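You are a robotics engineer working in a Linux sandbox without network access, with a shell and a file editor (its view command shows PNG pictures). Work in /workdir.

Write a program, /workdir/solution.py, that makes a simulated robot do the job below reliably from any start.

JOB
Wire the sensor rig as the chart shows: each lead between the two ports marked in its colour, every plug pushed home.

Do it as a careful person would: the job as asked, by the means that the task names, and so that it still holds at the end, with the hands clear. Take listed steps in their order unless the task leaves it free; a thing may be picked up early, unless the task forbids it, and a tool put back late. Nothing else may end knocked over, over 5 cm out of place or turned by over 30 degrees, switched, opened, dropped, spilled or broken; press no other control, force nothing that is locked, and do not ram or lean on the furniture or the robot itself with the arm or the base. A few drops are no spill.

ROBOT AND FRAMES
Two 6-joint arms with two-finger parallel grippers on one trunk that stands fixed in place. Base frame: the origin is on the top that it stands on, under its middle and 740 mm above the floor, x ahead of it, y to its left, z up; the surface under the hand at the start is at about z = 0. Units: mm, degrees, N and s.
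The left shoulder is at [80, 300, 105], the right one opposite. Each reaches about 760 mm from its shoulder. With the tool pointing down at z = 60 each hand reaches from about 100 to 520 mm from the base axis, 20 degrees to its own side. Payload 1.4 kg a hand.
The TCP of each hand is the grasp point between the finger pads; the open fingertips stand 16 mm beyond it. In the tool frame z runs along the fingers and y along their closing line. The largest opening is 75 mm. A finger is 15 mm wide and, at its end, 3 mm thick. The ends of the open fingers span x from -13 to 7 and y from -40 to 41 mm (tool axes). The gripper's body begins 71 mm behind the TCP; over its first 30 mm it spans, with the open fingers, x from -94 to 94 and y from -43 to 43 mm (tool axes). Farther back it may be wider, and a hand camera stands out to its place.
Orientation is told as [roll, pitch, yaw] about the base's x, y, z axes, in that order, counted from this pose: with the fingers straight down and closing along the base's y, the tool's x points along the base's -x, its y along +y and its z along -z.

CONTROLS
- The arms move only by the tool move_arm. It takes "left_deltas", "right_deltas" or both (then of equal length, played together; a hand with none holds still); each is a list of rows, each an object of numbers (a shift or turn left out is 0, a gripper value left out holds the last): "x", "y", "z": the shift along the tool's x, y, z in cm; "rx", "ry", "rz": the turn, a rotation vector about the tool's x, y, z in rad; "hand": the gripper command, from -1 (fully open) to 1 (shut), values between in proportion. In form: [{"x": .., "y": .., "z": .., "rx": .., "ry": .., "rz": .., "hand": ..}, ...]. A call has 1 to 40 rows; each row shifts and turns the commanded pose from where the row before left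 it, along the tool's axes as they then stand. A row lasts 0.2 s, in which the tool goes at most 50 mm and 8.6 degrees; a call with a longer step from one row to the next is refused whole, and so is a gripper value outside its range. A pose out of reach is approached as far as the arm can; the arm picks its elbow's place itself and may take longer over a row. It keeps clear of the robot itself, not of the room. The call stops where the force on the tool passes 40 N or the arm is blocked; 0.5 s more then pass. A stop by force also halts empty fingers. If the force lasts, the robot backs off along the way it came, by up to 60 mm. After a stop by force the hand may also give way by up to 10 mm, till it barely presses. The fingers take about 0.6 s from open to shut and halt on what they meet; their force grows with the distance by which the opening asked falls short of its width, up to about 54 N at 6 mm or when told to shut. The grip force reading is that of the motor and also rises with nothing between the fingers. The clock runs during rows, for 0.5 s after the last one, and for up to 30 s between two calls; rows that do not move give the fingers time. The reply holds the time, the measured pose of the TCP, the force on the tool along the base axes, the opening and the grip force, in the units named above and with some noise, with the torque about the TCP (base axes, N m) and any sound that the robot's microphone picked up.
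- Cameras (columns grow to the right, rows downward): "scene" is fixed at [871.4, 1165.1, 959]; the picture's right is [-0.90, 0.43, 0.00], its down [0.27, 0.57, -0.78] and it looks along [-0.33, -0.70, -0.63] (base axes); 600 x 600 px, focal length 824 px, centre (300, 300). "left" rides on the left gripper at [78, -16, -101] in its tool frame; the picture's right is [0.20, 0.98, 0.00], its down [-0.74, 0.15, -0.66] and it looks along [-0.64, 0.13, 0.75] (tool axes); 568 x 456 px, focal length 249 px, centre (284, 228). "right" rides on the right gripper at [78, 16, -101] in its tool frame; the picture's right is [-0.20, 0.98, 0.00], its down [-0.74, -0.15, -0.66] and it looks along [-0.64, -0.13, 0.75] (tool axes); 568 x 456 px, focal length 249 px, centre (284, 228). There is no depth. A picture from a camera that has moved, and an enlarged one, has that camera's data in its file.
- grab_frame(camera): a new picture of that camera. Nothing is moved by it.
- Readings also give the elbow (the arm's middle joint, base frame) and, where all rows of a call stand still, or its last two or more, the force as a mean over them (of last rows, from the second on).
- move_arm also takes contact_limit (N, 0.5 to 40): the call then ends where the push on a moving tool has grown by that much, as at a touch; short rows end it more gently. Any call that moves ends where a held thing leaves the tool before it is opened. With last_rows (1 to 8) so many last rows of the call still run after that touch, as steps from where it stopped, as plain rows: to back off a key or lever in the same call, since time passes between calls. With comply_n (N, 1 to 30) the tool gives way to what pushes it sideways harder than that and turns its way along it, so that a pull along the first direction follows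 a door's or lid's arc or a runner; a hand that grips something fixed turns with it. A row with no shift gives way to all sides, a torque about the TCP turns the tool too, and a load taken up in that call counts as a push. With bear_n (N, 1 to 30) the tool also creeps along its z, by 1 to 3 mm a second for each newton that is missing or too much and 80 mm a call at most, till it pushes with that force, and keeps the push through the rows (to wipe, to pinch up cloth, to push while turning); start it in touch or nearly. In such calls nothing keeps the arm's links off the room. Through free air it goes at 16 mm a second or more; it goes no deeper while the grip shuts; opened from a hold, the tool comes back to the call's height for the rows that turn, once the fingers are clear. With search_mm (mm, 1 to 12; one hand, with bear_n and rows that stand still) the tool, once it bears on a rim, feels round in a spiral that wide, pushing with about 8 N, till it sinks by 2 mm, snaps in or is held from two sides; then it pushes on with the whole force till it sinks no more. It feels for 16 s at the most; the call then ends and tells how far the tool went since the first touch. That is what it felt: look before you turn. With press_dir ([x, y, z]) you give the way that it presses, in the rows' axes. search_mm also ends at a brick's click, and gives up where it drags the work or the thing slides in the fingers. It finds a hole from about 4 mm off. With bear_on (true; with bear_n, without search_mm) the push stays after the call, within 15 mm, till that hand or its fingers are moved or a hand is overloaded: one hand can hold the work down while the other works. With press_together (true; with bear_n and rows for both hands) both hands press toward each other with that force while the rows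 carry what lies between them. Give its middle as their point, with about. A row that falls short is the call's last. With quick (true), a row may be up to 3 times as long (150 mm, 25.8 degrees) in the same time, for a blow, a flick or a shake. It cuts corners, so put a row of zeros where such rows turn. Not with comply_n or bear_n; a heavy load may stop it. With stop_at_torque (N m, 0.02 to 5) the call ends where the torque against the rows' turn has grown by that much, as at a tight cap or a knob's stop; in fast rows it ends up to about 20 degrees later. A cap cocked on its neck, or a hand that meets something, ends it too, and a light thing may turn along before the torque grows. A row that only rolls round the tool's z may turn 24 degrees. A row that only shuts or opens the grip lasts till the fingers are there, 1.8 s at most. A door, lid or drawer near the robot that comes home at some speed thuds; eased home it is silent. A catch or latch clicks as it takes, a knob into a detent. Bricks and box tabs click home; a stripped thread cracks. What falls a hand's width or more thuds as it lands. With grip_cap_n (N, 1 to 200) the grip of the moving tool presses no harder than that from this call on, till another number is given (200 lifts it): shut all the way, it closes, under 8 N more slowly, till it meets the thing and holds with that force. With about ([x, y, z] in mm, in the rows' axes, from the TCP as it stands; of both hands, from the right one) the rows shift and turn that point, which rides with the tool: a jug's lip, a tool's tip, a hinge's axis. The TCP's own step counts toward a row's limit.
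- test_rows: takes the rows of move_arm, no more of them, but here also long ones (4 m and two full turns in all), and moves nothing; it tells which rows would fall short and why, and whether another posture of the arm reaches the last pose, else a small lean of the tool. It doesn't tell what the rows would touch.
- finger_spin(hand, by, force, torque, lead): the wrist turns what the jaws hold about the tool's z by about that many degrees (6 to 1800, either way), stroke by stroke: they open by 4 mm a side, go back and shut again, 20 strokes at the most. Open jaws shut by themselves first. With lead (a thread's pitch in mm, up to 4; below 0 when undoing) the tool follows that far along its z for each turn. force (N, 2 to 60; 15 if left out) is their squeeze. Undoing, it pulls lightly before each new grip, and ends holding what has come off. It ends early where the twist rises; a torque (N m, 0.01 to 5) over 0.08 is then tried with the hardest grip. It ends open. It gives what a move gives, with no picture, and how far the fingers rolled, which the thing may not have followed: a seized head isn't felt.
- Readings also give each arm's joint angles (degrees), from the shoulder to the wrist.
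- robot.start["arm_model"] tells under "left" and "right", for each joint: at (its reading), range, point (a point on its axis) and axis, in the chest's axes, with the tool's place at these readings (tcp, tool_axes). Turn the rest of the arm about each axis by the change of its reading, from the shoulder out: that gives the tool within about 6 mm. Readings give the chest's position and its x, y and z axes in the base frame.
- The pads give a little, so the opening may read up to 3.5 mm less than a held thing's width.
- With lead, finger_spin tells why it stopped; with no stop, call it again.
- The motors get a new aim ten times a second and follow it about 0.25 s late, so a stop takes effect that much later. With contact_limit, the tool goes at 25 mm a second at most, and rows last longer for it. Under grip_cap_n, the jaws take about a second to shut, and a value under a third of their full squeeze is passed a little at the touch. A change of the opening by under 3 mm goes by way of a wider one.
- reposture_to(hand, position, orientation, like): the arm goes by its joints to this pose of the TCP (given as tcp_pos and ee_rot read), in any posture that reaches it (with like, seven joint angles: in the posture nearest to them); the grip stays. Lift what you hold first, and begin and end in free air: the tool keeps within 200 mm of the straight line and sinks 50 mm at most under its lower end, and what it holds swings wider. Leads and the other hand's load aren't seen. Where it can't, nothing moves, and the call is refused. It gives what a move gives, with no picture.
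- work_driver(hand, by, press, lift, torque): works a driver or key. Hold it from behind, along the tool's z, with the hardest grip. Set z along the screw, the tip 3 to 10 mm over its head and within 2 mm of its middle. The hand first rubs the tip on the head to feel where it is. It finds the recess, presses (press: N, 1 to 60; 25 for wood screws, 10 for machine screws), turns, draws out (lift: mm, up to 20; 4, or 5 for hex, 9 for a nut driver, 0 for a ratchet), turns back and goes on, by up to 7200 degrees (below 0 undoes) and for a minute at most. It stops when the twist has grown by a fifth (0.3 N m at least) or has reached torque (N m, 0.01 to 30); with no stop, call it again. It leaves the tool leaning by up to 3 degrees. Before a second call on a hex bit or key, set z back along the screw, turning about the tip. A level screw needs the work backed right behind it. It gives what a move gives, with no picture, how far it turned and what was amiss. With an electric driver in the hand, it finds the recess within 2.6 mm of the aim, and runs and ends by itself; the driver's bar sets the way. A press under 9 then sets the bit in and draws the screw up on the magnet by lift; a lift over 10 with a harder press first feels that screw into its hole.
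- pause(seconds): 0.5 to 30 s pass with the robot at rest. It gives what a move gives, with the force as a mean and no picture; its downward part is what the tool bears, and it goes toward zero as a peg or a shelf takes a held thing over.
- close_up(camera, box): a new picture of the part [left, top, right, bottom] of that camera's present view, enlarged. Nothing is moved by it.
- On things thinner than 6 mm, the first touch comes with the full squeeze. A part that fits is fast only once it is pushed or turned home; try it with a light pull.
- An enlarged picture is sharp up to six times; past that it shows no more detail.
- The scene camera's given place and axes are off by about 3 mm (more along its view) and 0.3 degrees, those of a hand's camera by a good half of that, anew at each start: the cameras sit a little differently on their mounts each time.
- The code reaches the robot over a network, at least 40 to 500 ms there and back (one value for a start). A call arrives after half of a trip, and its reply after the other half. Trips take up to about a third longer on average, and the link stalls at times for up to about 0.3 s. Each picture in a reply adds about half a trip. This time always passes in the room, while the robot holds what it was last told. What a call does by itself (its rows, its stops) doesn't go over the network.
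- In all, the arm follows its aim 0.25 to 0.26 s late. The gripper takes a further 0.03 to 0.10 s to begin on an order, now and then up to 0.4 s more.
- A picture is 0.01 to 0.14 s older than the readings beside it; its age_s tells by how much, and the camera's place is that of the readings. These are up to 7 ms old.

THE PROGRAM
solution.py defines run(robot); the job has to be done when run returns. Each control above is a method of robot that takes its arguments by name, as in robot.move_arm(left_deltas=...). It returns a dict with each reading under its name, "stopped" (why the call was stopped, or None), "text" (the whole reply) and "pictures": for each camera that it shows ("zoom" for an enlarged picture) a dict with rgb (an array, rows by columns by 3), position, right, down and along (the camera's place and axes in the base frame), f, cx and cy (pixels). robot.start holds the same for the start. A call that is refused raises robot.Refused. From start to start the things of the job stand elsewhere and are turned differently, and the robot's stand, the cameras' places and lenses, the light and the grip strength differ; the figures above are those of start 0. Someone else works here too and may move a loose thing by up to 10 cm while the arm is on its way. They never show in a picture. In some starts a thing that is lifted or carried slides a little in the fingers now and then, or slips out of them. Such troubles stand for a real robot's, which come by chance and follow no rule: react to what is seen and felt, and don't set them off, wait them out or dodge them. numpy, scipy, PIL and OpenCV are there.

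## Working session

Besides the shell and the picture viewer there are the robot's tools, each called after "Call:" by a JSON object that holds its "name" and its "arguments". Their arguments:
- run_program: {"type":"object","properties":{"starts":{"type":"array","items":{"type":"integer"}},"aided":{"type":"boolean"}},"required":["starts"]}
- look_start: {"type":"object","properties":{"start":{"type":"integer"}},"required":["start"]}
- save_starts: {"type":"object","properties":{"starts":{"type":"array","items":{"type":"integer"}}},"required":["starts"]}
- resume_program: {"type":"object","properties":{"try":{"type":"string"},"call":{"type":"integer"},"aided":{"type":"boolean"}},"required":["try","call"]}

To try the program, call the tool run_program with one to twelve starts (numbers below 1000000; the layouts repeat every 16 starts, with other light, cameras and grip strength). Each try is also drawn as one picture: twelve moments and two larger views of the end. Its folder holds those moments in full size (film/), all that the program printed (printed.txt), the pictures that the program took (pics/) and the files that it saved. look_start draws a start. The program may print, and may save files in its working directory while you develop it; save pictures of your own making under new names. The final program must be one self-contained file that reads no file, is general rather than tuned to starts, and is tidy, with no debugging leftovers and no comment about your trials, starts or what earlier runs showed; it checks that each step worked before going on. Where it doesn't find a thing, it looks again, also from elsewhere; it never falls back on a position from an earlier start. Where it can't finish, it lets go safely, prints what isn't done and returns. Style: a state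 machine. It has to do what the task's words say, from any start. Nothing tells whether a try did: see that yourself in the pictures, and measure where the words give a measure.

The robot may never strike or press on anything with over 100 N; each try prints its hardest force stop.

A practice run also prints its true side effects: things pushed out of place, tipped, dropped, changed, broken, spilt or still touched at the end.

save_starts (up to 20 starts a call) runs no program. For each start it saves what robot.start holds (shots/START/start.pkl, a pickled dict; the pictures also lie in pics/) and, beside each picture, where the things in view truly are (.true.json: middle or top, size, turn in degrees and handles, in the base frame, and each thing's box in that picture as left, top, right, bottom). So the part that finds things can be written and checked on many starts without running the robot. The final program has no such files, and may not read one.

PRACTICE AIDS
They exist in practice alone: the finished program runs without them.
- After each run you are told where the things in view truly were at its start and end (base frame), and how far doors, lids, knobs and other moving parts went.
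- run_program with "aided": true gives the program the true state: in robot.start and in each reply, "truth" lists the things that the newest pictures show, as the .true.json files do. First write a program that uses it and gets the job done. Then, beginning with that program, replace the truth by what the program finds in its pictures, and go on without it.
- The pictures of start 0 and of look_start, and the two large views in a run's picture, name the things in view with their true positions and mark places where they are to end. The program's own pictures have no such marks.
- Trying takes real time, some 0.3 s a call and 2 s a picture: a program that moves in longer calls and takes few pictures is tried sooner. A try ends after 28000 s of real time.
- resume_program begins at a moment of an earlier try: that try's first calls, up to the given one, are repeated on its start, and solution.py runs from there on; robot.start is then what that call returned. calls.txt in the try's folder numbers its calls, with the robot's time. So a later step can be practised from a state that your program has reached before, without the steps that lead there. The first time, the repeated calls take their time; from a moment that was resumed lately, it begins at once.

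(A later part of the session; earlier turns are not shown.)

```bash
cd /workdir && cat src/3_plug.py src/5_plan.py
```

```text
# ---------------------------------------------------------- plugs in pictures
# A plug's pose has its origin in the body's middle, x toward the tip, y across the width.

Fit = namedtuple("Fit", "pose quality")

# The place between the pads where a plug is taken, in the tool's frame.
PINCH = np.array([-4.0, 0.0, 11.0])
FINGERTIP = np.array([(-13.0, 0.0, 16.0), (7.0, 0.0, 16.0)])
# Points on a plug's axis before and behind its body: only the cable's end shows the paint.
BEYOND_ENDS = np.array([[(end * x, 0.0, 0.0) for x in range(18, 29, 2)] for end in (1, -1)])


def plug_parts(kind):
    """Points whose convex hulls are the body, the cable's sleeve and the metal tip."""
    def ring(x, radius):
        return heading(np.arange(0, 360, 15.0))[:, [2, 0, 1]] * radius + [x, 0, 0]

    ends, metal = (BODY / 2, BODY / 2 + kind.tip), np.array(kind.rim) / 2 - 1
    if kind is USB:
        ball = unit([v for v in product((0, 1, 2), repeat=3) if max(v) == 2])
        corner = np.array([BODY, kind.width, kind.thickness]) / 2 - 1.9 + 1.7 * ball
        body = np.vstack([corner * signs for signs in product((-1, 1), repeat=3)])
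        tip = np.array(list(product(ends, (-metal[1], metal[1]), (-metal[0], metal[0]))))
    else:
        body = np.vstack([ring(end * (BODY / 2 - 0.1 - inset), kind.width / 2 - 0.75 + inset)
                          for end in (-1, 1) for inset in (0, 0.6)])
        tip = np.vstack([ring(x, metal[0]) for x in ends])
    return body, np.vstack([ring(-BODY / 2, 3.6), ring(-BODY / 2 - SLEEVE, 2.3)]), tip


PARTS = {kind: plug_parts(kind) for kind in (USB, SYNC, POWER, JACK)}


def tip_of(kind):
    return np.array([BODY / 2 + kind.tip, 0.0, 0.0])


def seated(port, spin=0.0):
    """The pose of a plug that is home in its port."""
    return frame(euler("ZY", spin, 90.0), PORTS[port] + UP * BODY / 2)


def plug_angle(held):
    """How far a held plug points from the fingers' direction toward the camera's side."""
    return float(np.degrees(np.arctan2(held[0, 0], held[2, 0])))


def on_edge(held):
    """Whether a held plug is gripped across its thickness."""
    return bool(abs(held[1, 1]) < 0.7)


def overhang(held):
    """How far a held plug's body stands out beyond the fingertips."""
    return BODY / 2 - apply(invert(held), FINGERTIP)[:, 0].max()


def outline(view, pose, kind):
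    """Points of the plug's model on the paint's outline, and the outward directions in the picture."""
    hulls = []
    for part in PARTS[kind]:
        pixels = view.project(apply(pose, part)).astype(np.float32)
        order = cv2.convexHull(pixels, returnPoints=False)[:, 0]
        hulls.append((part[np.r_[order, order[0]]], pixels[np.r_[order, order[0]]]))
    if apply(invert(pose), view.pose[:3, 3])[0] < BODY / 2:
        hulls.pop()
    scale, points, normals = view.scale(pose[:3, 3]), [], []
    for loop, pixels in hulls[:2]:
        sides = np.diff(pixels, axis=0)
        walked = np.r_[0, np.cumsum(np.linalg.norm(sides, axis=1) + 1e-6)]
        marks = np.arange(0, walked[-1], 1.3 * scale)
        side = np.searchsorted(walked, marks, "right") - 1
        share = ((marks - walked[side]) / np.diff(walked)[side])[:, None]
        free = np.array([all(cv2.pointPolygonTest(other, place, True) < -0.8 * scale
                             for _, other in hulls if other is not pixels)
                         for place in (pixels[side] + share * sides[side]).tolist()])
        points.append((loop[side] + share * (loop[side + 1] - loop[side]))[free])
        normals.append(unit(sides[side][:, ::-1] * [1, -1] + 1e-9)[free])
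    return np.vstack(points), np.vstack(normals)


def edge_offsets(view, mask, pixels, normals, reach):
    """How far along each normal the paint ends, in pixels; NaN where it doesn't within reach."""
    reach, band = int(np.ceil(reach)), 4
    steps = np.arange(-reach - band, reach + band + 1)
    lines = pixels[:, None] + steps[None, :, None] * normals[:, None]
    total = np.cumsum(at_pixels(mask, lines), 1)
    drop = (2 * total[:, band:-band] - total[:, :-2 * band] - total[:, 2 * band:]) / band
    edge = np.argmax(drop - 0.2 * abs(steps[band:-band]) / reach, 1)
    change = np.sum(np.diff(at_pixels(view.shades, lines), axis=1) ** 2, -1)
    middles = steps[:-1] + 0.5
    offsets = steps[band + edge] + 0.5
    for _ in range(2):
        weights = change * np.exp(-0.5 * ((middles - offsets[:, None]) / 1.5) ** 2) + 1e-9
        offsets = weights @ middles / weights.sum(1)
    return np.where(drop[np.arange(len(edge)), edge] > 0.6, offsets, np.nan)


def fit_outline(view, mask, kind, expected, spread, start=(0, 0, 0, 0, 0, 0)):
    """Fit the plug's outline to the paint, with its pose within about `spread` of `expected`."""
    x, quality = np.array(start, float), 0.0
    for reach in (4.0, 2.5, 1.2, 0.7):
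        pose = expected @ nudge(x)
        if not view.shows(pose[:3, 3]) or view.local(pose[:3, 3])[2] < 60:
            return Fit(pose, 0.0)
        points, normals = outline(view, pose, kind)
        scale, pixels = view.scale(pose[:3, 3]), view.project(apply(pose, points))
        offsets = edge_offsets(view, mask, pixels, normals, max(reach * scale, 2))
        found = np.isfinite(offsets)
        if found.sum() < 12:
            return Fit(pose, 0.0)
        hidden = ~found & (at_pixels(mask, pixels) == UNSURE)
        levels, noise = (np.sum(pixels * normals, 1) + offsets)[found], max(0.14 * reach * scale, 0.7)

        def misses(y):
            off = np.sum(view.project(apply(expected @ nudge(y), points[found])) * normals[found], 1) - levels
            return np.r_[np.sign(off) * np.sqrt(np.log1p((off / noise) ** 2)), 2.5 * y / spread]

        result = least_squares(misses, x, x_scale=[1, 1, 1, 4, 3, 3], max_nfev=8, ftol=1e-3)
        x, quality = result.x, np.sum(abs(result.fun[:-6]) < 1.4) / (len(points) - 0.6 * hidden.sum())
    pose = expected @ nudge(x)
    ahead, behind = at_pixels(mask, view.project(apply(pose, BEYOND_ENDS))).mean(1)
    return Fit(pose, quality * (1.0 if behind > ahead + 0.1 else 0.5))


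def hull_mask(view, points, grow=0):
    """The pixels that the convex hull of these points covers."""
    mask = np.zeros(view.rgb.shape[:2], np.uint8)
    ahead = points[view.local(points)[:, 2] > 20]
    if len(ahead) > 2:
        hull = cv2.convexHull(np.clip(view.project(ahead), -2e4, 2e4).astype(np.int32))
        cv2.fillConvexPoly(mask, hull, 1)
        if grow >= 1:
            cv2.polylines(mask, [hull], True, 1, 2 * int(grow))
    return mask > 0


def support(points):
    """The height of the table or the rig under these points."""
    heights = np.zeros(np.shape(points)[:-1])
    for low, high in BLOCKS:
        over = np.all((points[..., :2] > low[:2]) & (points[..., :2] < high[:2]), -1)
        heights = np.maximum(heights, over * high[2])
    return heights


def resting_places(view, pixel, lift):
    """Where a thing seen at this pixel may be, if its middle is `lift` above what it lies on."""
    low = view.on_level(pixel, min(support(view.on_level(pixel, lift)), PLATE[1, 2]) + lift)
    on_top = view.on_level(pixel, TOP + lift)
    sight = np.linspace(on_top, low, 12)
    if support(on_top) < TOP:
        return [low]
    return [on_top] if np.any(sight[:, 2] < support(sight)) else [low, on_top]


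def lowered(view, pose, kind):
    """The pose moved along the line of sight to the nearest place where the plug rests on something."""
    shares = np.arange(-0.3, 0.12, 0.002)
    shifts = shares[:, None] * (pose[:3, 3] - view.pose[:3, 3])
    points = apply(pose, np.vstack([part[::3] for part in PARTS[kind]])) + shifts[:, None]
    sunk = np.max([-points[..., 2]] + [-1.5 - box_distance(points, block) for block in BLOCKS[:-1]]
                  + [-box_distance(points, PLATE)], 0).max(-1) > 0
    landings = np.nonzero(sunk[1:] & ~sunk[:-1])[0]
    return shifted(pose, shifts[landings[np.argmin(abs(shares[landings]))]]) if len(landings) else pose


def thick_spots(view, mask, kind):
    """Places where the paint is as thick as a plug's body, the most plug-like first."""
    mask = cv2.morphologyEx((mask > UNSURE).astype(np.uint8), cv2.MORPH_CLOSE, np.ones((2, 2), np.uint8))
    depth = cv2.GaussianBlur(cv2.distanceTransform(mask, cv2.DIST_L2, 5), (0, 0), 1.0)
    spots = []
    for pixel, radius in peaks(depth, 1.4, 3):
        place = resting_places(view, pixel, kind.thickness / 2)[0]
        radius = (radius + 0.2) / view.scale(place)
        if 2.9 < radius < 1.1 * kind.width and all(np.linalg.norm(place - p) > 22 for _, p in spots):
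            spots.append((abs(np.log(radius / (0.45 * kind.width))), place))
    return [place for _, place in sorted(spots, key=lambda spot: spot[0])]


def lying_poses(view, mask, kind, near):
    """The best poses for a plug that lies flat near this place, one for each way round."""
    image, grid = view.flat(frame(p=near), (48, 48), 1.0, mask.astype(np.float32))
    x, y = np.meshgrid(*[np.arange(-30.0, 31.0)] * 2)
    ranked = []
    for facing in np.arange(0, 360, 10.0):
        along, across = np.moveaxis(np.stack([x, y], -1) @ euler("Z", facing)[:2, :2], -1, 0)
        outside = np.maximum(abs(along) - BODY / 2, abs(across) - kind.width / 2)
        sleeve = (abs(along + BODY / 2 + SLEEVE / 2) <= SLEEVE / 2 + 2) & (abs(across) < 3.5)
        pattern = np.where(sleeve | (outside < 0), 1.0, -0.7 * ((outside > 1.5) & (outside < 8)))
        scores = cv2.matchTemplate(image, pattern.astype(np.float32), cv2.TM_CCORR)
        _, score, _, (column, row) = cv2.minMaxLoc(scores)
        ranked.append((score, facing, grid[row + 30, column + 30]))
    ranked.sort(key=lambda entry: -entry[0])
    reverse = next(entry for entry in ranked if abs(wrap(entry[1] - ranked[0][1])) > 120)
    return [frame(euler("Z", facing), middle) for _, facing, place in (ranked[0], reverse)
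            for middle in resting_places(view, view.project(place), kind.thickness / 2)]


def best(*fits):
    return max(fits, key=lambda fit: fit.quality)


def fit_loose_plug(view, mask, kind, near, known=None):
    """The pose of a loose plug near this place: lying flat, or else on its edge, leaning or as `known`."""
    flat, rolls = lying_poses(view, mask, kind, near), 1.0 if kind is USB else 0.01
    spread = np.array([30, 30, 1.2, 5 * rolls, 3, 30])
    fit = best(*(fit_outline(view, mask, kind, pose, spread) for pose in flat))
    if kind is USB and fit.quality < 0.85:
        edge = frame(euler("X", 90.0), UP * (kind.width - kind.thickness) / 2)
        fit = best(fit, *(fit_outline(view, mask, kind, pose @ edge, spread[[0, 2, 1, 3, 5, 4]]) for pose in flat))
    if fit.quality < 0.75:
        spread = np.array([30, 30, 20, 80 * rolls, 40, 30])
        leans = [(0, 35), (0, -35)] + [(45, 0), (-45, 0)] * (kind is USB)
        other = best(*(fit_outline(view, mask, kind, pose, spread, [0, 0, 0, roll, pitch, 0])
                       for pose in flat for roll, pitch in leans))
        if known is not None:
            other = best(other, *(fit_outline(view, mask, kind, known, spread / 2, [0, *shift, 0, 0, 0])
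                                  for shift in ((0, 0), (5, 0), (-5, 0), (0, 5), (0, -5))))
        if other.quality > fit.quality + 0.1:
            return Fit(lowered(view, other.pose, kind), other.quality)
    return fit


def fit_standing_plug(view, mask, port):
    """The pose of a plug that stands in this port, home or not."""
    spread = np.array([15, 1, 1, 0.01, 2, 2])
    return best(*(fit_outline(view, mask, PORT_KINDS[port], seated(port), spread, [-lift, 0, 0, 0, 0, 0])
                  for lift in (0, 6)))


def clutter(view, plug, kind):
    """Points of cables and of other plugs close beside this plug."""
    mask = view.labels > BARE
    for part in (*PARTS[kind], BEYOND_ENDS[1] - [8, 0, 0]):
        mask &= ~hull_mask(view, apply(plug, part), (1.5 + 3 * (len(part) < 8)) * view.scale(plug[:3, 3]))
    image, grid = view.flat(frame(p=plug[:3, 3]), (44, 44), 2.0, mask.astype(np.float32))
    return grid[image > 0.5]


def contrast(view, direction, blur):
    """How sharply the picture changes along this direction, from 0 to 1."""
    shades = cv2.GaussianBlur(np.log(view.shades + 10), (0, 0), blur)
    slope = sum(cv2.Sobel(shades, cv2.CV_32F, *order) * part / 8 for order, part in zip(((1, 0), (0, 1)), direction))
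    step = 2.5 * blur * np.linalg.norm(slope, axis=-1)
    return step / (step + 0.3)


def plug_edges(kind, narrow):
    """Edges of a plug that is seen from its broad or its `narrow` side, as rows of points.

    Each end of a part gives its near and its far rim; then come the parts' flanks.
    """
    order = slice(None, None, -1 if narrow else 1)
    body = np.array([kind.width, kind.thickness])[order] / 2 - 0.4
    metal = np.array(kind.rim[::-1])[order] / 2 - 1
    end, tip, flat = BODY / 2 - 0.4, BODY / 2 + kind.tip, kind is USB

    def rims(x, half, across, flat):
        across = np.array(across)
        rise = half[1] * (1.0 if flat else np.sqrt(1 - across ** 2))
        return [np.stack(np.broadcast_arrays(x, half[0] * across, side * rise), -1) for side in (1, -1)]

    def flanks(xs, halves, rise):
        return [np.linspace(*np.c_[xs, np.multiply(side, halves), [side * rise * flat] * 2], 6) for side in (-1, 1)]

    middle, sides = np.linspace(-0.6, 0.7, 6), np.outer((-1, 1), np.array([0.55, 0.65, 0.75]) + 0.17 * flat).ravel()
    ends = (rims(tip - 0.2, metal * (1.0 if flat else 0.5), middle, flat) + rims(end, body, sides, flat)
            + rims(-end, body, (-0.7, -0.6, 0.6, 0.68, 0.76, 0.84), flat) + rims(-end, body, middle, flat)
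            + rims(-BODY / 2 - SLEEVE, (2.4, 2.4), middle, False))
    return np.array(ends + flanks((tip - 2, tip - 0.5 * kind.tip), [metal[0]] * 2, metal[1])
                    + flanks((13, 8), [body[0] + 0.3] * 2, body[1] - 1.3) + flanks((-19, -24), (3.1, 2.4), 0)
                    + [np.linspace((-12, 0, body[1]), (10, 0, body[1]), 6)])


def fit_held_plug(view, mask, kind, tool, expected, spread):
    """The held plug's pose in the tool's frame, from the edges of its parts.

    It may differ from the expected pose by about `spread`: in its angle, and with its tip across
    the line of sight, along it and toward a finger.  The quality is how much of it shows the paint.
    """
    narrow = on_edge(expected)
    roll = frame(euler("X", 90.0 * narrow))
    expected, camera = expected @ invert(roll), apply(invert(tool), view.pose[:3, 3])
    edges = plug_edges(kind, narrow) * [1, 1, np.sign(apply(invert(expected), camera)[2])]
    middle, ahead = view.project(apply(tool @ expected, [(0, 0, 0), (5, 0, 0)]))
    along, scale = unit(ahead - middle), view.scale(apply(tool, PINCH))
    nose = np.array([BODY / 2, 0, 0])
    sight = unit(apply(expected, nose) - camera)
    moves = np.array([unit(np.cross([0, 1, 0], sight)), sight, [0, 1, 0]])

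    def poses_of(x):
        return placed(euler("Y", x[:, 0]) @ expected[:3, :3], nose, apply(expected, nose) + x[:, 1:] @ moves)

    def judge(x, blur):
< truncated lines 296-305 >
...t - step), (-8, soft, front + step), (4, soft, rear + step), (-4, soft, rear - step),
                 (6, soft, pixels[16])] + [(5, sides, flank) for flank in pixels[10:16]]
        strays = np.c_[x[:, 0], ((poses - expected) @ [*tip_of(kind), 1])[:, :3] @ moves.T] / spread
        return (sum(weight * at_pixels(image, places).mean(-1) for weight, image, places in terms)
                - 0.5 * np.sum(strays ** 2, -1)), at_pixels(mask, pixels[16]).mean(-1)

    random = np.random.default_rng(0)
    x = random.normal(size=(8000, 4)) * (1.2 * spread + np.array([0, 1, 1, 0]) * spread[0] * kind.tip / 90)
    for blur, kept in ((1.0, 150), (0.6, 80), (0.35, 40), (0.22, 25), (0.16, 15)):
        scores, paint = judge(x, max(blur * scale, 0.8))
        top = np.argsort(-scores)[:kept]
        pose, quality = poses_of(x[top[:10]].mean(0, keepdims=True))[0], paint[top[0]]
        x = x[random.choice(top, 2500)] + random.normal(size=(2500, 4)) * blur * [3, 0.6, 2.5, 0.5]
    return Fit(pose @ roll, quality)
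# ------------------------------------------------------------------- planning

Grasp = namedtuple("Grasp", "pose above opening cost usable")
Stroke = namedtuple("Stroke", "site outside poses tip push")

CABLE_REACH = 310.0
GRASP_TILT, GRASP_SLIDE = 5.0, -12.0
# A plug's lean from upright while it is turned in a corner and the tool keeps its tilt.
LEANS = np.array([56.0, 43.0, 30.0, 30.0, 30.0, 30.0])
# The share that is made by then of the tool's own turn, and of the plug's way into the grip.
TILT_SHARES = np.array([0.0, 0.0, 0.0, 0.35, 0.7, 1.0])
SINK_SHARES = np.array([0.0, 0.1, 0.2, 0.45, 0.75, 1.0])
# A plug turns in the grip about this point of its own; it is to end at this angle and depth.
PIVOT, LAST_ANGLE, LAST_DEPTH = np.array([-12.0, 0.0, 0.0]), 8.0, 12.0
MOTOR_RADIUS = 58.0
# Corners that a plug can be turned in, as (x, y, z, azimuth into the wall): under the blocks'
# tall walls, and under the plate's low edge, which the fingers can pass over.
WALLS = [(-153, -78, 8, 0), (153, -78, 8, 180), (-153, -66, 8, 0), (153, -66, 8, 180),
         (-149, 72, 8, 0), (149, 72, 8, 180), (-108, -33, 8, -90), (0, -33, 8, -90), (108, -33, 8, -90),
         (-175, -74, 0, 0), (175, -74, 0, 180), (-175, -10, 0, 0), (175, -10, 0, 180)]


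def hand_spheres(opening):
    """The hand, its camera and the wrist as spheres (x, y, z, radius) in the tool's frame."""
    finger = np.array([(-11.5, 14.5, 1.5), (-3, 14.5, 1.5), (5.5, 14.5, 1.5), (4.5, 6, 3), (-5, 6, 3),
                       (-19, 6, 3), (3, -5, 5), (-13, -5, 5), (-31, -4, 4), (1, -20, 8), (-22, -20, 8),
                       (-50, -19, 6), (-2, -42, 12), (-36, -42, 12), (-69, -36, 8), (-88, -52, 10)])
    spheres = [(x, side * (opening / 2 + r), z, r) for side in (-1, 1) for x, z, r in finger]
    spheres += [(x, y, -78, 22) for x in (-72, -44, -16) for y in (-22, 22)]
    return np.array(spheres + [(*LENS, 21), (40, -10, -112, 10), (-44, 0, -120, 35), (-44, 0, -166, 62)])


class Room:
    """What stands round the arm, and the plans that keep clear of it."""

    def __init__(self, arm):
        self.arm = arm
        self.chart = None
        self.standing = {}

    def columns(self):
        """Round things as (foot, radius, height, lean): the robot's own parts, and plugs in ports."""
        foot, base = self.arm.foot(), self.arm.base()
        post, other_foot = base[:3, 3], apply(base, self.arm.chain.points[0] * [1, -1, 0])
        own = [(foot, 72.0, 120.0, 0.0), (foot, 48.0, 170.0, 0.0), (other_foot, 85.0, 900.0, 0.0),
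               (post, 54.0, 75.0, 0.0), (post + 19 * base[:3, 0], 30.0, 900.0, -0.315 * base[:3, 0])]
        return own + [(PORTS[port], PORT_KINDS[port].width / 2, TOP + BODY + SLEEVE + 4, 0.0)
                      for port in self.standing]

    def distance(self, points, blocks=BLOCKS):
        distances = [points[..., 2]] + [box_distance(points, block) for block in blocks]
        for foot, radius, height, lean in self.columns():
            aside = np.linalg.norm((points - foot - lean * points[..., 2:])[..., :2], axis=-1) - radius
            over = points[..., 2] - height
            distances.append(np.where(over > 0, np.hypot(np.maximum(aside, 0), over), aside))
        if self.chart is None:
            distances.append(190.0 - points[..., 1])
        else:
            sheet = np.array([[*-CHART_HALF, -120], [*CHART_HALF, 4]])
            distances.append(box_distance(apply(invert(self.chart), points), sheet))
        return np.min(distances, 0)

    def clearance(self, T, opening, blocks=BLOCKS):
        """The gap between the hand, at each of these poses, and everything else."""
        spheres = hand_spheres(opening)
        centres = np.einsum("...ij,mj->...mi", T[..., :3, :3], spheres[:, :3]) + T[..., None, :3, 3]
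        return np.minimum((self.distance(centres, blocks) - spheres[:, 3]).min(-1),
                          self.distance(self.arm.wrist_motors(T)).min(-1) - MOTOR_RADIUS)

    def slack(self, T):
        return self.arm.chain.slack(self.arm.joints(T))

    def route(self, T, height):
        """Joint angles up to `height`, across and down to the pose; drawn in where room is short."""
        arm, ways = self.arm, []
        for cost, (reach, drift) in enumerate(((1000, 0), (420, 0), (340, 0), (1000, 70), (1000, 140), (300, 140))):
            up, over = (arm.raised(shifted(end, -drift * heading(azimuth(end[:3, 3]))), height, reach)
                        for end in (arm.tool(arm.goal), T))
            way = arm.straight(arm.goal, arm.tool(up)) + arm.swing(up, over, height) + arm.straight(over, T)
            lack = np.maximum(12 - self.clearance(arm.tool(np.array(way)), arm.opening), 0)
            ways.append((np.sum(lack ** 2) / 10 + cost, way))
            if not lack.any():
                break
        return min(ways, key=lambda way: way[0])[1]

    def inward(self, place):
        return azimuth(self.arm.foot() - place)

    def viewpoint(self, target, distance=230.0, slew=0.0, tilt=None, lowest=125.0):
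        """A pose from which the hand camera sees the target, clear of the fingers."""
        slews, tilts, distances = np.array(list(product(
            range(-90, 91, 15), range(-70, 31, 5), range(150, 460, 20))), float).T
        R = tool_axes(self.inward(target) + slews, tilts)
        sight = R @ unit([-0.32, 0.065, 1.0])
        poses = frame(R, target - distances[:, None] * sight - R @ LENS)
        slant = np.degrees(np.arccos(-sight[:, 2])) / 4 if tilt is None else abs(tilts - tilt)
        costs = slant + abs(distances - distance) / 8 + abs(slews - slew) / 3
        usable = np.nonzero((self.slack(poses) > 3) & (poses[:, 2, 3] > lowest))[0]
        usable = usable[np.argsort(costs[usable])][:400]
        clear = usable[self.clearance(poses[usable], FULL_OPENING) > 15]
        return poses[clear[0]] if len(clear) else None

    def grasp(self, plug, kind, refused=(), beside=np.zeros((0, 3)), like=None):
        """The best way to take a lying plug; it is `usable` if the plug can be turned from it."""
        flips, skews, tilts, rolls, slides = np.array(list(product(
            (0, 180), (0, 12, -12, 24, -24, 36, -36), range(-45, 26, 5),
            (0, 10, -10, 20, -20), (0, -3, 5, 10, 17))), float).T
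        axis = plug[:3, 0]
        level = euler("ZY", azimuth(axis), -np.degrees(np.arcsin(axis[2])))
        width = kind.thickness if abs(plug[:3, 1] @ level[:, 2]) > 0.85 else kind.width
        R = level @ euler("X", rolls) @ tool_axes(flips + skews, tilts)
        poses = placed(R, PINCH, plug[:3, 3] + (GRASP_SLIDE + slides[:, None]) * axis)
        underside = (kind.thickness + kind.width - width) / 2
        depth = (level[:, 2] @ R) @ (FINGERTIP - PINCH).T
        sink = np.maximum(depth.min(1) + underside + 2.0, -6) * np.cos(np.radians(rolls)) ** 2
        poses = shifted(poses, -sink[:, None] * level[:, 2])
        lift = unit(UP - R[:, :, 1] * R[:, 2:, 1])
        aboves = shifted(poses, 35 * lift)
        usable = (flips == 0) & (tilts >= -5) & (slides < 10)
        costs = (0.4 * abs(tilts - GRASP_TILT) + 0.9 * abs(skews) + 0.8 * abs(rolls) + 1.5 * abs(slides)
                 + 30 * ~usable + 10 * (flips > 0))
        for pose in refused:
            costs += 25 * (np.sum(R * pose[:3, :3], (1, 2)) > 2.9)
            costs += 15 * (np.linalg.norm(poses[:, :3, 3] - pose[:3, 3], axis=-1) < 8)
        if like is not None:
            costs += 12 * (np.sum(R * like[:3, :3], (1, 2)) < 2.8)
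        reachable = np.nonzero((self.slack(poses) > 2.5) & (self.slack(aboves) > 0))[0]
        choice = None
        for chunk in np.array_split(reachable[np.argsort(costs[reachable])], len(reachable) // 200 + 1):
            if not len(chunk) or choice is not None and choice.cost < costs[chunk[0]]:
                break
            for gap in (8.0, 4.5):
                room = np.min([self.clearance(shifted(poses[chunk], up * lift[chunk]), width + 2 * gap)
                               for up in (8.5, 20, 35)], 0)
                x, y, _ = np.moveaxis((beside - poses[chunk, None, :3, 3]) @ R[chunk], -1, 0)
                swept = np.sum((abs(x + 3) < 12) & (abs(y) < width / 2 + gap + 3), -1)
                total = (costs[chunk] + 2 * (8 - gap) + 5 * np.maximum(5 - room, 0) + 1000 * (room < 0.5)
                         + np.minimum(1.5 * swept, 60))
                i = chunk[np.argmin(total)]
                if total.min() < (1000 if choice is None else choice.cost):
                    choice = Grasp(poses[i], aboves[i], width + 2 * gap, total.min(), bool(usable[i]))
        return choice

    def stroke(self, held, kind, tether, refused):
        """An arc round the held plug's tip, in the corner under a wall, that swings the plug upright."""
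        angle, pivot = plug_angle(held), apply(held, PIVOT)
        low = angle < 52
        sites, skews, steeper, last_tilts, run_ups = np.array(list(product(
            [i for i, wall in enumerate(WALLS) if low == (wall[2] == 0)],
            (0, 10, -10, 20, -20), (0, 8, -6), (9, 3, -3, -10), (65, 30)))).T
        nooks, intos = np.array(WALLS, float)[sites, :3], np.array(WALLS, float)[sites, 3]
        tilts = np.clip(LEANS[0] - steeper - angle, -44, np.minimum(last_tilts, -5))
        leans = np.minimum(LEANS[:, None], angle + tilts)
        leans[0] = angle + tilts
        leans += TILT_SHARES[:, None] * (LAST_ANGLE + last_tilts - leans[-1])
        tilts = tilts + TILT_SHARES[:, None] * (last_tilts - tilts)
        sinks = SINK_SHARES * max(pivot[2] - PIVOT[0] - LAST_DEPTH, 1.5)
        tips = pivot + (tip_of(kind)[0] - PIVOT[0] - sinks[:, None, None]) * euler("Y", leans - tilts)[..., 2]
        places = nooks + (kind.rim[on_edge(held)] / 2 - 1) * (
            abs(np.sin(np.radians(leans)))[..., None] * UP - np.cos(np.radians(leans))[..., None] * heading(intos))
        places[0] += (-1.0 if low else 5.0) * UP - 9 * heading(intos)
        R = tool_axes(intos + skews, tilts)
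        poses = frame(R, places - np.einsum("...ij,...j", R, tips))
        outside = shifted(poses[0], run_ups[:, None] * (0.45 * UP - heading(intos + skews)))
        room = np.minimum(self.clearance(np.array([outside, poses[0]]), self.arm.opening).min(0),
                          self.clearance(poses[[2, -1]], self.arm.opening, BLOCKS[:-1] * low).min(0))
        slack = np.minimum(self.slack(poses).min(0), self.slack(outside))
        costs = (np.linalg.norm(places[0] - self.arm.tool()[:3, 3], axis=-1) / 12 + 0.6 * abs(skews)
                 + 0.8 * abs(steeper) - last_tilts + 3 * np.maximum(7 - room, 0) + (0.05 if low else -0.25) * run_ups
                 + 6 * np.sum(sites[:, None] == refused, -1) + 30 * (intos == -90) + 6 * (nooks[:, 1] > 0)
                 + 3 * np.maximum(12 - slack, 0) + 1000 * ((room < 0) | (slack < 2)))
        if tether is not None:
            costs += np.maximum(np.linalg.norm(places[0] - tether, axis=-1) - CABLE_REACH + 60, 0)
        i = np.argmin(costs)
        if costs[i] > 900:
            return None
        return Stroke(sites[i], outside[i], poses[:, i], apply(held, tip_of(kind)), heading(intos[i]))

    def seating(self, held, kind, port):
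        """The tool's pose that puts the held plug home in the port with the least twist, or None."""
        spins = np.arange(0, 360, 180.0 if kind is USB else 7.5)
        poses = np.array([seated(port, spin) for spin in spins]) @ invert(held)
        room = self.clearance(shifted(poses, 4 * UP), self.arm.opening + 10)
        slack = np.minimum(self.slack(poses), self.slack(shifted(poses, (kind.tip + 15) * UP)))
        twists = wrap(azimuth(poses[:, :3, 0]) - azimuth(self.arm.tool(self.arm.goal)[:3, 0]))
        costs = (abs(twists) / 8 + 2 * np.maximum(10 - room, 0) + np.maximum(10 - slack, 0)
                 + 1000 * ((slack < 1) | (room < -2)))
        return poses[np.argmin(costs)] if costs.min() < 1000 else None

    def lay_down(self, held, kind, tether, refused, free_table):
        """A pose that lays the held plug on free table, where it can be taken well."""
        here, angle = self.arm.tool() @ held, plug_angle(held)
        level = np.clip(np.sign(angle) * 90 - angle, -45, 25)
        xs, ys, slews, tilts = np.array(list(product(range(-380, 381, 20), range(-260, 121, 20), range(-100, 101, 20),
                                                     np.unique([level, min(level, -5), level / 2]))), float).T
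        places = np.stack([xs, ys, np.full_like(xs, kind.thickness / 2 + 3)], -1)
        facings = self.inward(places) + slews
        poses = placed(tool_axes(facings + 180 * (angle < 0), tilts), held[:3, 3], places)
        lowest = poses[:, 2:3, :3] @ np.vstack([FINGERTIP, *(apply(held, part) for part in PARTS[kind])]).T
        poses = shifted(poses, (1 - lowest.min(-1) - poses[:, 2:3, 3]) * UP)
        retakes = [placed(tool_axes(facings + slip, 0.0), PINCH, places) for slip in (-12, 12)]
        ways = places - here[:3, 3]
        costs = (np.linalg.norm(ways, axis=1) / 10 + abs(wrap(facings - azimuth(here[:3, 0]))) / 5
                 + abs(wrap(facings - azimuth(ways))) / 10 + abs(slews) / 8 + abs(tilts - level) / 2
                 + np.maximum(45 - free_table(places + 8 * heading(facings)), 0))
        for place in refused:
            costs += 30 * (np.linalg.norm(places - place, axis=1) < 50)
        if tether is not None:
            spans = np.linalg.norm(places - tether, axis=1)
            costs += (np.maximum(spans - CABLE_REACH + 20, 0) + np.maximum(260 - spans, 0) / 4
                      + abs(wrap(facings - azimuth(places - tether))) / 3)
        good = (self.slack(poses) > 3) & (self.slack(retakes[0]) > 3) & (self.slack(retakes[1]) > 3)
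        good &= (box_distance(places, PLATE) > 40) & (self.distance(places + 60 * UP) > 55)
        for i in np.nonzero(good)[0][np.argsort(costs[good])][:300]:
            if min(self.clearance(shifted(T[i], 12 * UP), 30.0) for T in (poses, *retakes)) > 6:
                return poses[i]
        return None
```

```bash
cd /workdir && cat src/1_base.py src/4_arm.py
```

```text
"""Wire the sensor rig as its chart shows.

The left arm does the work; the right one is parked out of its way.  The arm first
finds the rig and calibrates itself on the rig's ports.  It then takes each plug
from the table, turns it upright in a light grip against a side wall of the rig,
lines it up over its port and pushes until it snaps home.

Lengths are in mm, angles in degrees, forces in N.  Unless said otherwise, places
are in the rig's frame: origin on the table under the rig's middle, x along the
rows of ports, y toward the data logger, z up.
"""
from collections import Counter, namedtuple
from functools import cached_property
from itertools import product

import cv2
import numpy as np
from scipy.optimize import least_squares
from scipy.spatial.transform import Rotation

# ------------------------------------------------------------------ the parts

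# A kind of plug: the body's width and thickness, the length of the metal tip,
# and the size of the white rim round the port that takes it.
Kind = namedtuple("Kind", "width thickness tip rim")
USB = Kind(17.0, 10.0, 9.0, (6.5, 14.0))
SYNC = Kind(11.0, 11.0, 14.0, (5.4, 5.4))
POWER = Kind(12.0, 12.0, 10.0, (7.4, 7.4))
JACK = Kind(14.0, 14.0, 30.0, (8.3, 8.3))
BODY = 30.0
SLEEVE = 10.0

TOP = 40.0
PORTS = np.array([(x, 45.0, TOP) for x in (-120, -72, -24, 24, 72, 120)]
                 + [(x, -49.0, TOP) for x in (-132, -84, -24, 24, 84, 132)])
PORT_KINDS = [USB, SYNC, POWER, USB, JACK, SYNC, USB, SYNC, POWER, JACK, USB, SYNC]

# The rig's blocks as (lowest corner, highest corner).
LOGGER = np.array([(-149, 25, 0), (149, 89, TOP)])
CAMERA_A = np.array([(-153, -91, 0), (-63, -33, TOP)])
AMPLIFIER = np.array([(-45, -91, 0), (45, -33, TOP)])
CAMERA_B = np.array([(63, -91, 0), (153, -33, TOP)])
PLATE = np.array([(-175, -100, 0), (175, 100, 8.0)])
BLOCKS = (LOGGER, CAMERA_A, AMPLIFIER, CAMERA_B, PLATE)

# The chart is a view of the rig from above, drawn on a sheet that leans back.
CHART_PORTS = PORTS * [1.2, 1.2, 0.0]
CHART_LEAN = 60.0
CHART_HALF = np.array([212.0, 156.0])
CHART_GUESS = np.array([0.0, 260.0, 0.0, 0.0, 0.0])

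# Each paint as (hue, tolerance of the hue, least saturation).
PAINTS = {"red": (5, 11, 0.60), "orange": (23, 6.5, 0.70), "yellow": (47, 7, 0.66),
          "green": (122, 30, 0.38), "blue": (223, 18, 0.42), "purple": (273, 22, 0.36),
          "teal": (182, 18, 0.40)}
LEAD_COLOURS = ("red", "orange", "yellow", "green", "blue", "purple")
BARE = 1
LABELS = {colour: BARE + 1 + i for i, colour in enumerate(LEAD_COLOURS)}
# In a map of a paint, the value of pixels that tell nothing either way.
UNSURE = 0.5
WOOD = np.array([1.0, 0.82, 0.545])

UP = np.array([0.0, 0.0, 1.0])


# ------------------------------------------------------------------- geometry

def unit(v):
    v = np.asarray(v, float)
    return v / np.linalg.norm(v, axis=-1, keepdims=True)


def wrap(angle):
    return (angle + 180.0) % 360.0 - 180.0


def azimuth(v):
    return np.degrees(np.arctan2(v[..., 1], v[..., 0]))


def heading(angle):
    a = np.radians(angle)
    return np.stack([np.cos(a), np.sin(a), np.zeros_like(a)], -1)


def euler(order, *angles):
    angles = np.stack(np.broadcast_arrays(*angles), -1).astype(float)
    turns = Rotation.from_euler(order, angles.reshape(-1, len(order)), degrees=True)
    return turns.as_matrix().reshape(angles.shape[:-1] + (3, 3))


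def turn_vector(R):
    return Rotation.from_matrix(R).as_rotvec()


def frame(R=np.eye(3), p=(0.0, 0.0, 0.0)):
    """The 4 x 4 pose (or a stack of them) with these axes and this origin."""
    R, p = np.asarray(R, float), np.asarray(p, float)
    T = np.zeros(np.broadcast_shapes(R.shape[:-2], p.shape[:-1]) + (4, 4))
    T[..., :3, :3], T[..., :3, 3], T[..., 3, 3] = R, p, 1.0
    return T


def nudge(x):
    """The pose for a shift x[:3] and a rotation vector x[3:]."""
    return frame(Rotation.from_rotvec(x[3:6], degrees=True).as_matrix(), x[:3])


def shifted(T, by):
    return frame(T[..., :3, :3], T[..., :3, 3] + by)


def placed(R, point, target):
    """The pose with axes R that brings its own `point` to `target`."""
    return frame(R, target - R @ np.asarray(point, float))


def apply(T, points):
    return np.asarray(points, float) @ T[:3, :3].T + T[:3, 3]


def invert(T):
    return np.linalg.inv(T)


def between(A, B, shares):
    """Poses on the straight way from A to B."""
    spin = turn_vector(A[:3, :3].T @ B[:3, :3])
    R = A[:3, :3] @ Rotation.from_rotvec(np.outer(shares, spin)).as_matrix()
    return frame(R, A[:3, 3] + np.outer(shares, B[:3, 3] - A[:3, 3]))


def separation(A, B):
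    """The distance and the angle between two poses."""
    cosine = (np.sum(A[:3, :3] * B[:3, :3]) - 1) / 2
    return np.linalg.norm(A[:3, 3] - B[:3, 3]), np.degrees(np.arccos(np.clip(cosine, -1, 1)))


def tool_axes(facing, tilt, roll=0.0):
    """Fingers down, the camera's side toward the azimuth `facing` and lifted by `tilt`."""
    return euler("ZXY", facing, roll, -np.asarray(tilt, float)) @ np.diag([1.0, -1.0, -1.0])


def box_distance(points, box):
    beyond = np.maximum(box[0] - points, points - box[1])
    return np.linalg.norm(np.maximum(beyond, 0), axis=-1) + np.minimum(beyond.max(-1), 0)


def corners(box):
    return np.array(list(product(*box.T)))


# -------------------------------------------------------------------- the arm

class Chain:
    """One arm's kinematics in the base frame, as its motors read it."""

    def __init__(self, model, chest):
        joints = [i for i, (low, high) in enumerate(model["range"]) if high > low]
        self.low, self.high = np.array(model["range"])[joints].T
        self.axes = unit(np.array(model["axis"])[joints])
        self.points = np.array(model["point"])[joints] + chest
        self.home = frame(Rotation.from_matrix(np.array(model["tool_axes"]).T).as_matrix(),
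                          np.add(model["tcp"], chest))
        self.start = np.array(model["at"])[joints]
        self.home, self.axes, self.points = self.unfold(-self.start)
        self.wrist = np.array([self.points[5, 0], self.points[0, 1], self.points[5, 2]])

    def unfold(self, q):
        """The tool's pose, and each joint's axis and a point on it."""
        q = np.asarray(q, float)
        T, axes, points = frame(p=np.zeros(q.shape[:-1] + (3,))), [], []
        for i, (axis, point) in enumerate(zip(self.axes, self.points)):
            axes.append(T[..., :3, :3] @ axis)
            points.append(T[..., :3, :3] @ point + T[..., :3, 3])
            K, angle = np.cross(np.eye(3), axis), np.radians(q[..., i, None, None])
            R = np.eye(3) + np.sin(angle) * K + (1 - np.cos(angle)) * (K @ K)
            T = T @ placed(R, point, point)
        return T @ self.home, np.stack(axes, -2), np.stack(points, -2)

    def forward(self, q):
        return self.unfold(q)[0]

    def inverse(self, T):
        """The left arm's joint angles for the pose; one that is too far gives a straight elbow."""
        moved = T @ invert(self.home)
        wrist = moved[..., :3, :3] @ self.wrist + moved[..., :3, 3] - self.points[0]
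        swing = -azimuth(wrist)
        M = euler("Z", swing) @ moved[..., :3, :3]
        pitch = np.arctan2(-M[..., 0, 1], -M[..., 2, 1])
        shoulder, upper, fore, hand = np.diff([*self.points[:4], self.wrist], axis=0) @ [1j, 0, 1]
        span = wrist[..., 2] + 1j * np.hypot(wrist[..., 0], wrist[..., 1]) - shoulder - hand * np.exp(1j * pitch)
        cosine = (abs(span) ** 2 - abs(upper) ** 2 - abs(fore) ** 2) / (2 * abs(upper * fore))
        elbow = np.arccos(np.clip(cosine, -1, 1)) - np.angle(fore / upper)
        lift = np.angle(span / (upper + fore * np.exp(1j * elbow)))
        rest = [lift, elbow, pitch - lift - elbow, np.arccos(np.clip(M[..., 1, 1], -1, 1)),
                np.arctan2(-M[..., 1, 0], M[..., 1, 2])]
        return wrap(np.stack([swing, *np.degrees(rest)], -1))

    def slack(self, q):
        """How far the joints are from their limits, and the elbow from being straight or folded."""
        elbow = np.minimum(q[..., 2] - STRAIGHT_ELBOW, FOLDED_ELBOW - q[..., 2])
        return np.minimum(np.minimum(q - self.low, self.high - q).min(-1), elbow)

    def within(self, q, margin=0.5):
        return np.clip(q, self.low + margin, self.high - margin)


STRAIGHT_ELBOW, FOLDED_ELBOW = 32.0, 141.0
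JOINT_STIFFNESS = np.array([80.0, 80.0, 80.0, 10.0, 10.0, 10.0])
ROW_STEP, ROW_TURN, MAX_ROWS = 45.0, 8.2, 40
FULL_OPENING = 75.0
TOOL_DOWN = np.diag([-1.0, 1.0, -1.0])
LENS = np.array([78.0, -16.0, -101.0])
# How far the calibration may stray: the stand's pose, the joints' zeros, the camera's mount.
CALIBRATION_SPREAD = np.array([30, 30, 8, 1.2, 1.2, 10] + [1.2] * 5 + [2.0] + [1.5] * 3 + [0.25] * 3)


class Blocked(Exception):
    """The arm was stopped, or could not go where it was sent."""


class Arm:
    """An arm that is moved in the rig's frame, as far as it has been calibrated to it."""

    def __init__(self, robot, side, sounds):
        self.robot, self.side, self.sounds = robot, side, sounds
        self.chain = Chain(robot.start["arm_model"][side], np.array(robot.start["chest position"]))
        self.note(robot.start)
        self.aim, self.goal, self.trim = self.read, self.q, np.zeros(3)
        self.mount = invert(self.read) @ camera_pose(robot.start["pictures"][side])
        self.anchor(np.eye(4))

    # calibration

    def anchor(self, stand):
        """Start a calibration from this guess of the base frame's pose."""
        self.stand, self.errors, self.sightings = stand, np.zeros(len(CALIBRATION_SPREAD)), []

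    def base(self, errors=None):
        return nudge((self.errors if errors is None else errors)[:6]) @ self.stand

    def tool(self, q=None, errors=None):
        errors = self.errors if errors is None else errors
        return self.base(errors) @ self.chain.forward((self.q if q is None else q) + errors[6:12])

    def lens(self, errors=None):
        """The hand camera's pose in the tool's frame."""
        return self.mount @ nudge((self.errors if errors is None else errors)[12:])

    def learn(self, view, pixels):
        """Refit the calibration with ports that the hand camera sees from here."""
        self.sightings += [(self.q, PORTS[port], (pixel - view.centre) / view.focal)
                           for port, pixel in pixels.items()]
        q, ports, bearings = (np.array(column) for column in zip(*self.sightings))

        def misses(errors):
            cameras = self.tool(q, errors) @ self.lens(errors)
            local = np.einsum("nij,ni->nj", cameras[:, :3, :3], ports - cameras[:, :3, 3])
            return np.r_[(local[:, :2] - bearings * local[:, 2:]).ravel(), errors / CALIBRATION_SPREAD]

        self.errors = least_squares(misses, self.errors, loss="soft_l1", f_scale=1.5, ftol=1e-4).x

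    def joints(self, T):
        return self.chain.inverse(invert(self.base()) @ T) - self.errors[6:12]

    def foot(self):
        return apply(self.base(), self.chain.points[0]) * [1, 1, 0]

    def wrist_motors(self, T):
        """Where the fourth and the fifth joint's motors are when the tool is at this pose."""
        return apply(self.base(), self.chain.unfold(self.joints(T))[2][..., 3:5, :])

    # motion

    def note(self, reply):
        rpy = reply[self.side + "_ee_rot"]
        self.read = frame(euler("xyz", *rpy) @ TOOL_DOWN, reply[self.side + "_tcp_pos"])
        self.q = self.chain.inverse(self.read)
        self.opening = reply[self.side + "_opening"]

    def call(self, control, **arguments):
        """Use one of the robot's controls and note its reply."""
        try:
            reply = getattr(self.robot, control)(**arguments)
        except self.robot.Refused as refusal:
            raise Blocked from refusal
        self.note(reply)
        self.sounds.append(str(reply.get("heard", "")))
        blocked = reply["stopped"] or any("out of reach" in key for key in reply)
        if blocked or control == "reposture_to":
            self.aim, self.goal, self.trim = self.read, self.q, np.zeros(3)
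        if blocked:
            raise Blocked

    def play(self, rows, **options):
        for first in range(0, len(rows), MAX_ROWS):
            self.call("move_arm", **{self.side + "_deltas": rows[first:first + MAX_ROWS]}, **options)

    def reposture(self, T):
        """Let the robot find its own way to the pose."""
        q = self.chain.within(self.joints(T))
        T = self.chain.forward(q)
        angles = Rotation.from_matrix(T[:3, :3] @ TOOL_DOWN).as_euler("xyz", degrees=True)
        self.call("reposture_to", hand=self.side, position=T[:3, 3].tolist(), orientation=angles.tolist(),
                  like=np.insert(q, 2, 0.0).tolist())

    def follow(self, path, step=ROW_STEP, rest=0, lean=0.0, opening=None):
        """Go through these joint angles, with the commands beyond them by `lean`."""
        rows, last = [], self.aim
        for pose in shifted(self.chain.forward(self.chain.within(np.array(path) + lean)), self.trim):
            distance, angle = separation(last, pose)
            count = int(max(distance / step, angle / ROW_TURN)) + 1
            for part in between(last, pose, np.arange(1, count + 1) / count):
                change = invert(last) @ part
                values = np.r_[change[:3, 3] / 10, turn_vector(change[:3, :3])]
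                rows.append(dict(zip(("x", "y", "z", "rx", "ry", "rz"), values.tolist())))
                last = part
        if opening is not None:
            rows[0]["hand"] = self.hand_value(opening)
        self.aim, self.goal = last, path[-1]
        self.play(rows + [{"x": 0.0}] * rest)

    def leaning(self, q, force, point):
        """What the soft joints' commands must add for a tool's point to press with this force."""
        T, axes, points = self.chain.unfold(q)
        levers = np.cross(axes, apply(T, point) - points) / 1000
        return np.degrees(levers @ (self.base()[:3, :3].T @ force) / JOINT_STIFFNESS)

    def straight(self, start, T, step=ROW_STEP):
        distance, angle = separation(self.tool(start), T)
        count = int(max(distance / (0.95 * step), angle / (0.95 * ROW_TURN))) + 1
        poses = between(self.tool(start), T, np.arange(1, count + 1) / count)
        return list(self.chain.within(self.joints(poses)))

    def line(self, T, step=ROW_STEP, **options):
        self.follow(self.straight(self.goal, T, step), step, **options)

    def swing(self, start, end, height):
        """A way by the joints that keeps the tool above `height`."""
        fine = self.chain.forward(start + np.linspace(0, 1, 21)[:, None] * (end - start))
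        distances, angles = np.array([separation(a, b) for a, b in zip(fine, fine[1:])]).T
        work = np.r_[0, np.cumsum(np.maximum(distances / ROW_STEP, angles / ROW_TURN) + 1e-6)]
        count = int(work[-1] / 0.92) + 1
        shares = np.interp(np.arange(1, count + 1) / count * work[-1], work, np.linspace(0, 1, 21))
        poses = self.tool(start + shares[:, None] * (end - start))
        floor = min(height, self.tool(start)[2, 3], self.tool(end)[2, 3])
        poses[:, 2, 3] = np.maximum(poses[:, 2, 3], floor)
        return list(self.chain.within(self.joints(poses)))

    def raised(self, T, height, reach=1000.0):
        """Joint angles for the pose lifted to `height`, drawn in to `reach` or as far as the arm needs."""
        inward = (self.foot() - T[:3, 3]) * [1, 1, 0]
        insets = np.arange(0, 200, 10)[:, None] + max(np.linalg.norm(inward) - reach, 0)
        q = self.joints(shifted(T, max(height - T[2, 3], 0) * UP + insets * unit(inward)))
        return self.chain.within(q[np.argmax(q[:, 2] > STRAIGHT_ELBOW + 2)], 2.0)

    def settle(self, tolerance, tries=2):
        """Work off what the soft joints lack of their goal."""
        for _ in range(tries):
            lack = (self.chain.forward(self.goal) - self.read)[:3, 3]
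            if np.linalg.norm(lack) < tolerance:
                break
            if np.linalg.norm(lack) < 8.0:
                self.trim = np.clip(self.trim + 0.7 * lack, -6.0, 6.0)
            self.follow([self.goal])

    def seek(self, force, width):
        """Feel round for the hole under the held thing and push it in; True if that came to an end."""
        try:
            self.play([{"x": 0.0}], bear_n=force, search_mm=width, press_dir=(-self.tool()[2, :3]).tolist())
        except Blocked:
            return True
        return False

    def press(self, growth):
        """Push down until the force has grown by this much; the push ends with the stop."""
        try:
            for limit in (growth, 1.0, 0.5):
                self.play([dict(zip("xyz", (-0.4 * self.tool()[2, :3]).tolist()))] * 12, contact_limit=limit)
        except Blocked:
            return
        self.reposture(self.tool())

    @staticmethod
    def hand_value(opening):
        return float(np.clip(1 - 2 * opening / FULL_OPENING, -1, 1))

    def grip(self, opening, cap=None):
        options = {} if cap is None else {"grip_cap_n": cap}
        self.play([{"hand": self.hand_value(opening)}], **options)


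TABLE_STEP = 4.0
TABLE = np.stack(np.meshgrid(np.arange(-460, 461, TABLE_STEP), np.arange(-360, 201, TABLE_STEP), [3.0]), -1)[:, :, 0]


class Eyes:
    """The scene camera and the working hand's camera."""

    def __init__(self, robot, arm):
        self.robot, self.arm = robot, arm
        self.first = {name: robot.start["pictures"][name] for name in ("scene", arm.side)}
        self.gains = {name: white_balance(picture["rgb"]) for name, picture in self.first.items()}
        self.scene_pose = None
        self.table = np.zeros(TABLE.shape[:2], np.uint8)

    def view_of(self, camera, picture):
        if camera == "scene":
            pose = self.arm.base() @ camera_pose(picture) if self.scene_pose is None else self.scene_pose
        else:
            self.arm.q = self.arm.chain.inverse(camera_pose(picture) @ invert(self.arm.mount))
            pose = self.arm.tool() @ self.arm.lens()
        rgb = cv2.transform(np.asarray(picture["rgb"]), np.diag(self.gains[camera]))
        return View(rgb, pose, picture["f"], (picture["cx"] - 0.5, picture["cy"] - 0.5))

    def field(self, camera):
        """What the camera covers from where it is now, without taking a picture."""
        picture = self.first[camera]
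        if camera == "scene":
            return self.view_of(camera, picture)
        return View(picture["rgb"], self.arm.tool() @ self.arm.lens(), picture["f"],
                    (picture["cx"] - 0.5, picture["cy"] - 0.5))

    def noted(self, view):
        """Enter what the view shows in the map of the table."""
        if len(self.arm.sightings) >= 20:
            labels = view.labels_at(TABLE, TABLE_STEP / 2)
            self.table = np.where(labels > 0, labels, self.table)
        return view

    def free_table(self, points):
        """How far bare table has been seen all round these points."""
        room = cv2.distanceTransform((self.table == BARE).astype(np.uint8), cv2.DIST_L2, 5)
        return TABLE_STEP * at_pixels(room, (points - TABLE[0, 0])[..., :2] / TABLE_STEP)

    def take(self, control, **arguments):
        reply = getattr(self.robot, control)(**arguments)
        self.arm.sounds.append(str(reply.get("heard", "")))
        return reply["pictures"]

    def look(self, camera):
        return self.noted(self.view_of(camera, self.take("grab_frame", camera=camera)[camera]))

    def look_at(self, camera, point, radius):
        """An enlarged view of what lies within `radius` of the point."""
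        field = self.field(camera)
        share = np.clip(2 * radius * field.scale(point) / field.size.min(), 1 / 6, 1)
        size = np.round(share * field.size)
        corner = np.clip(np.round(field.project(point) - size / 2), 0, field.size - size)
        pictures = self.take("close_up", camera=camera, box=[*corner.tolist(), *(corner + size).tolist()])
        return self.noted(self.view_of(camera, pictures["zoom"]))
```

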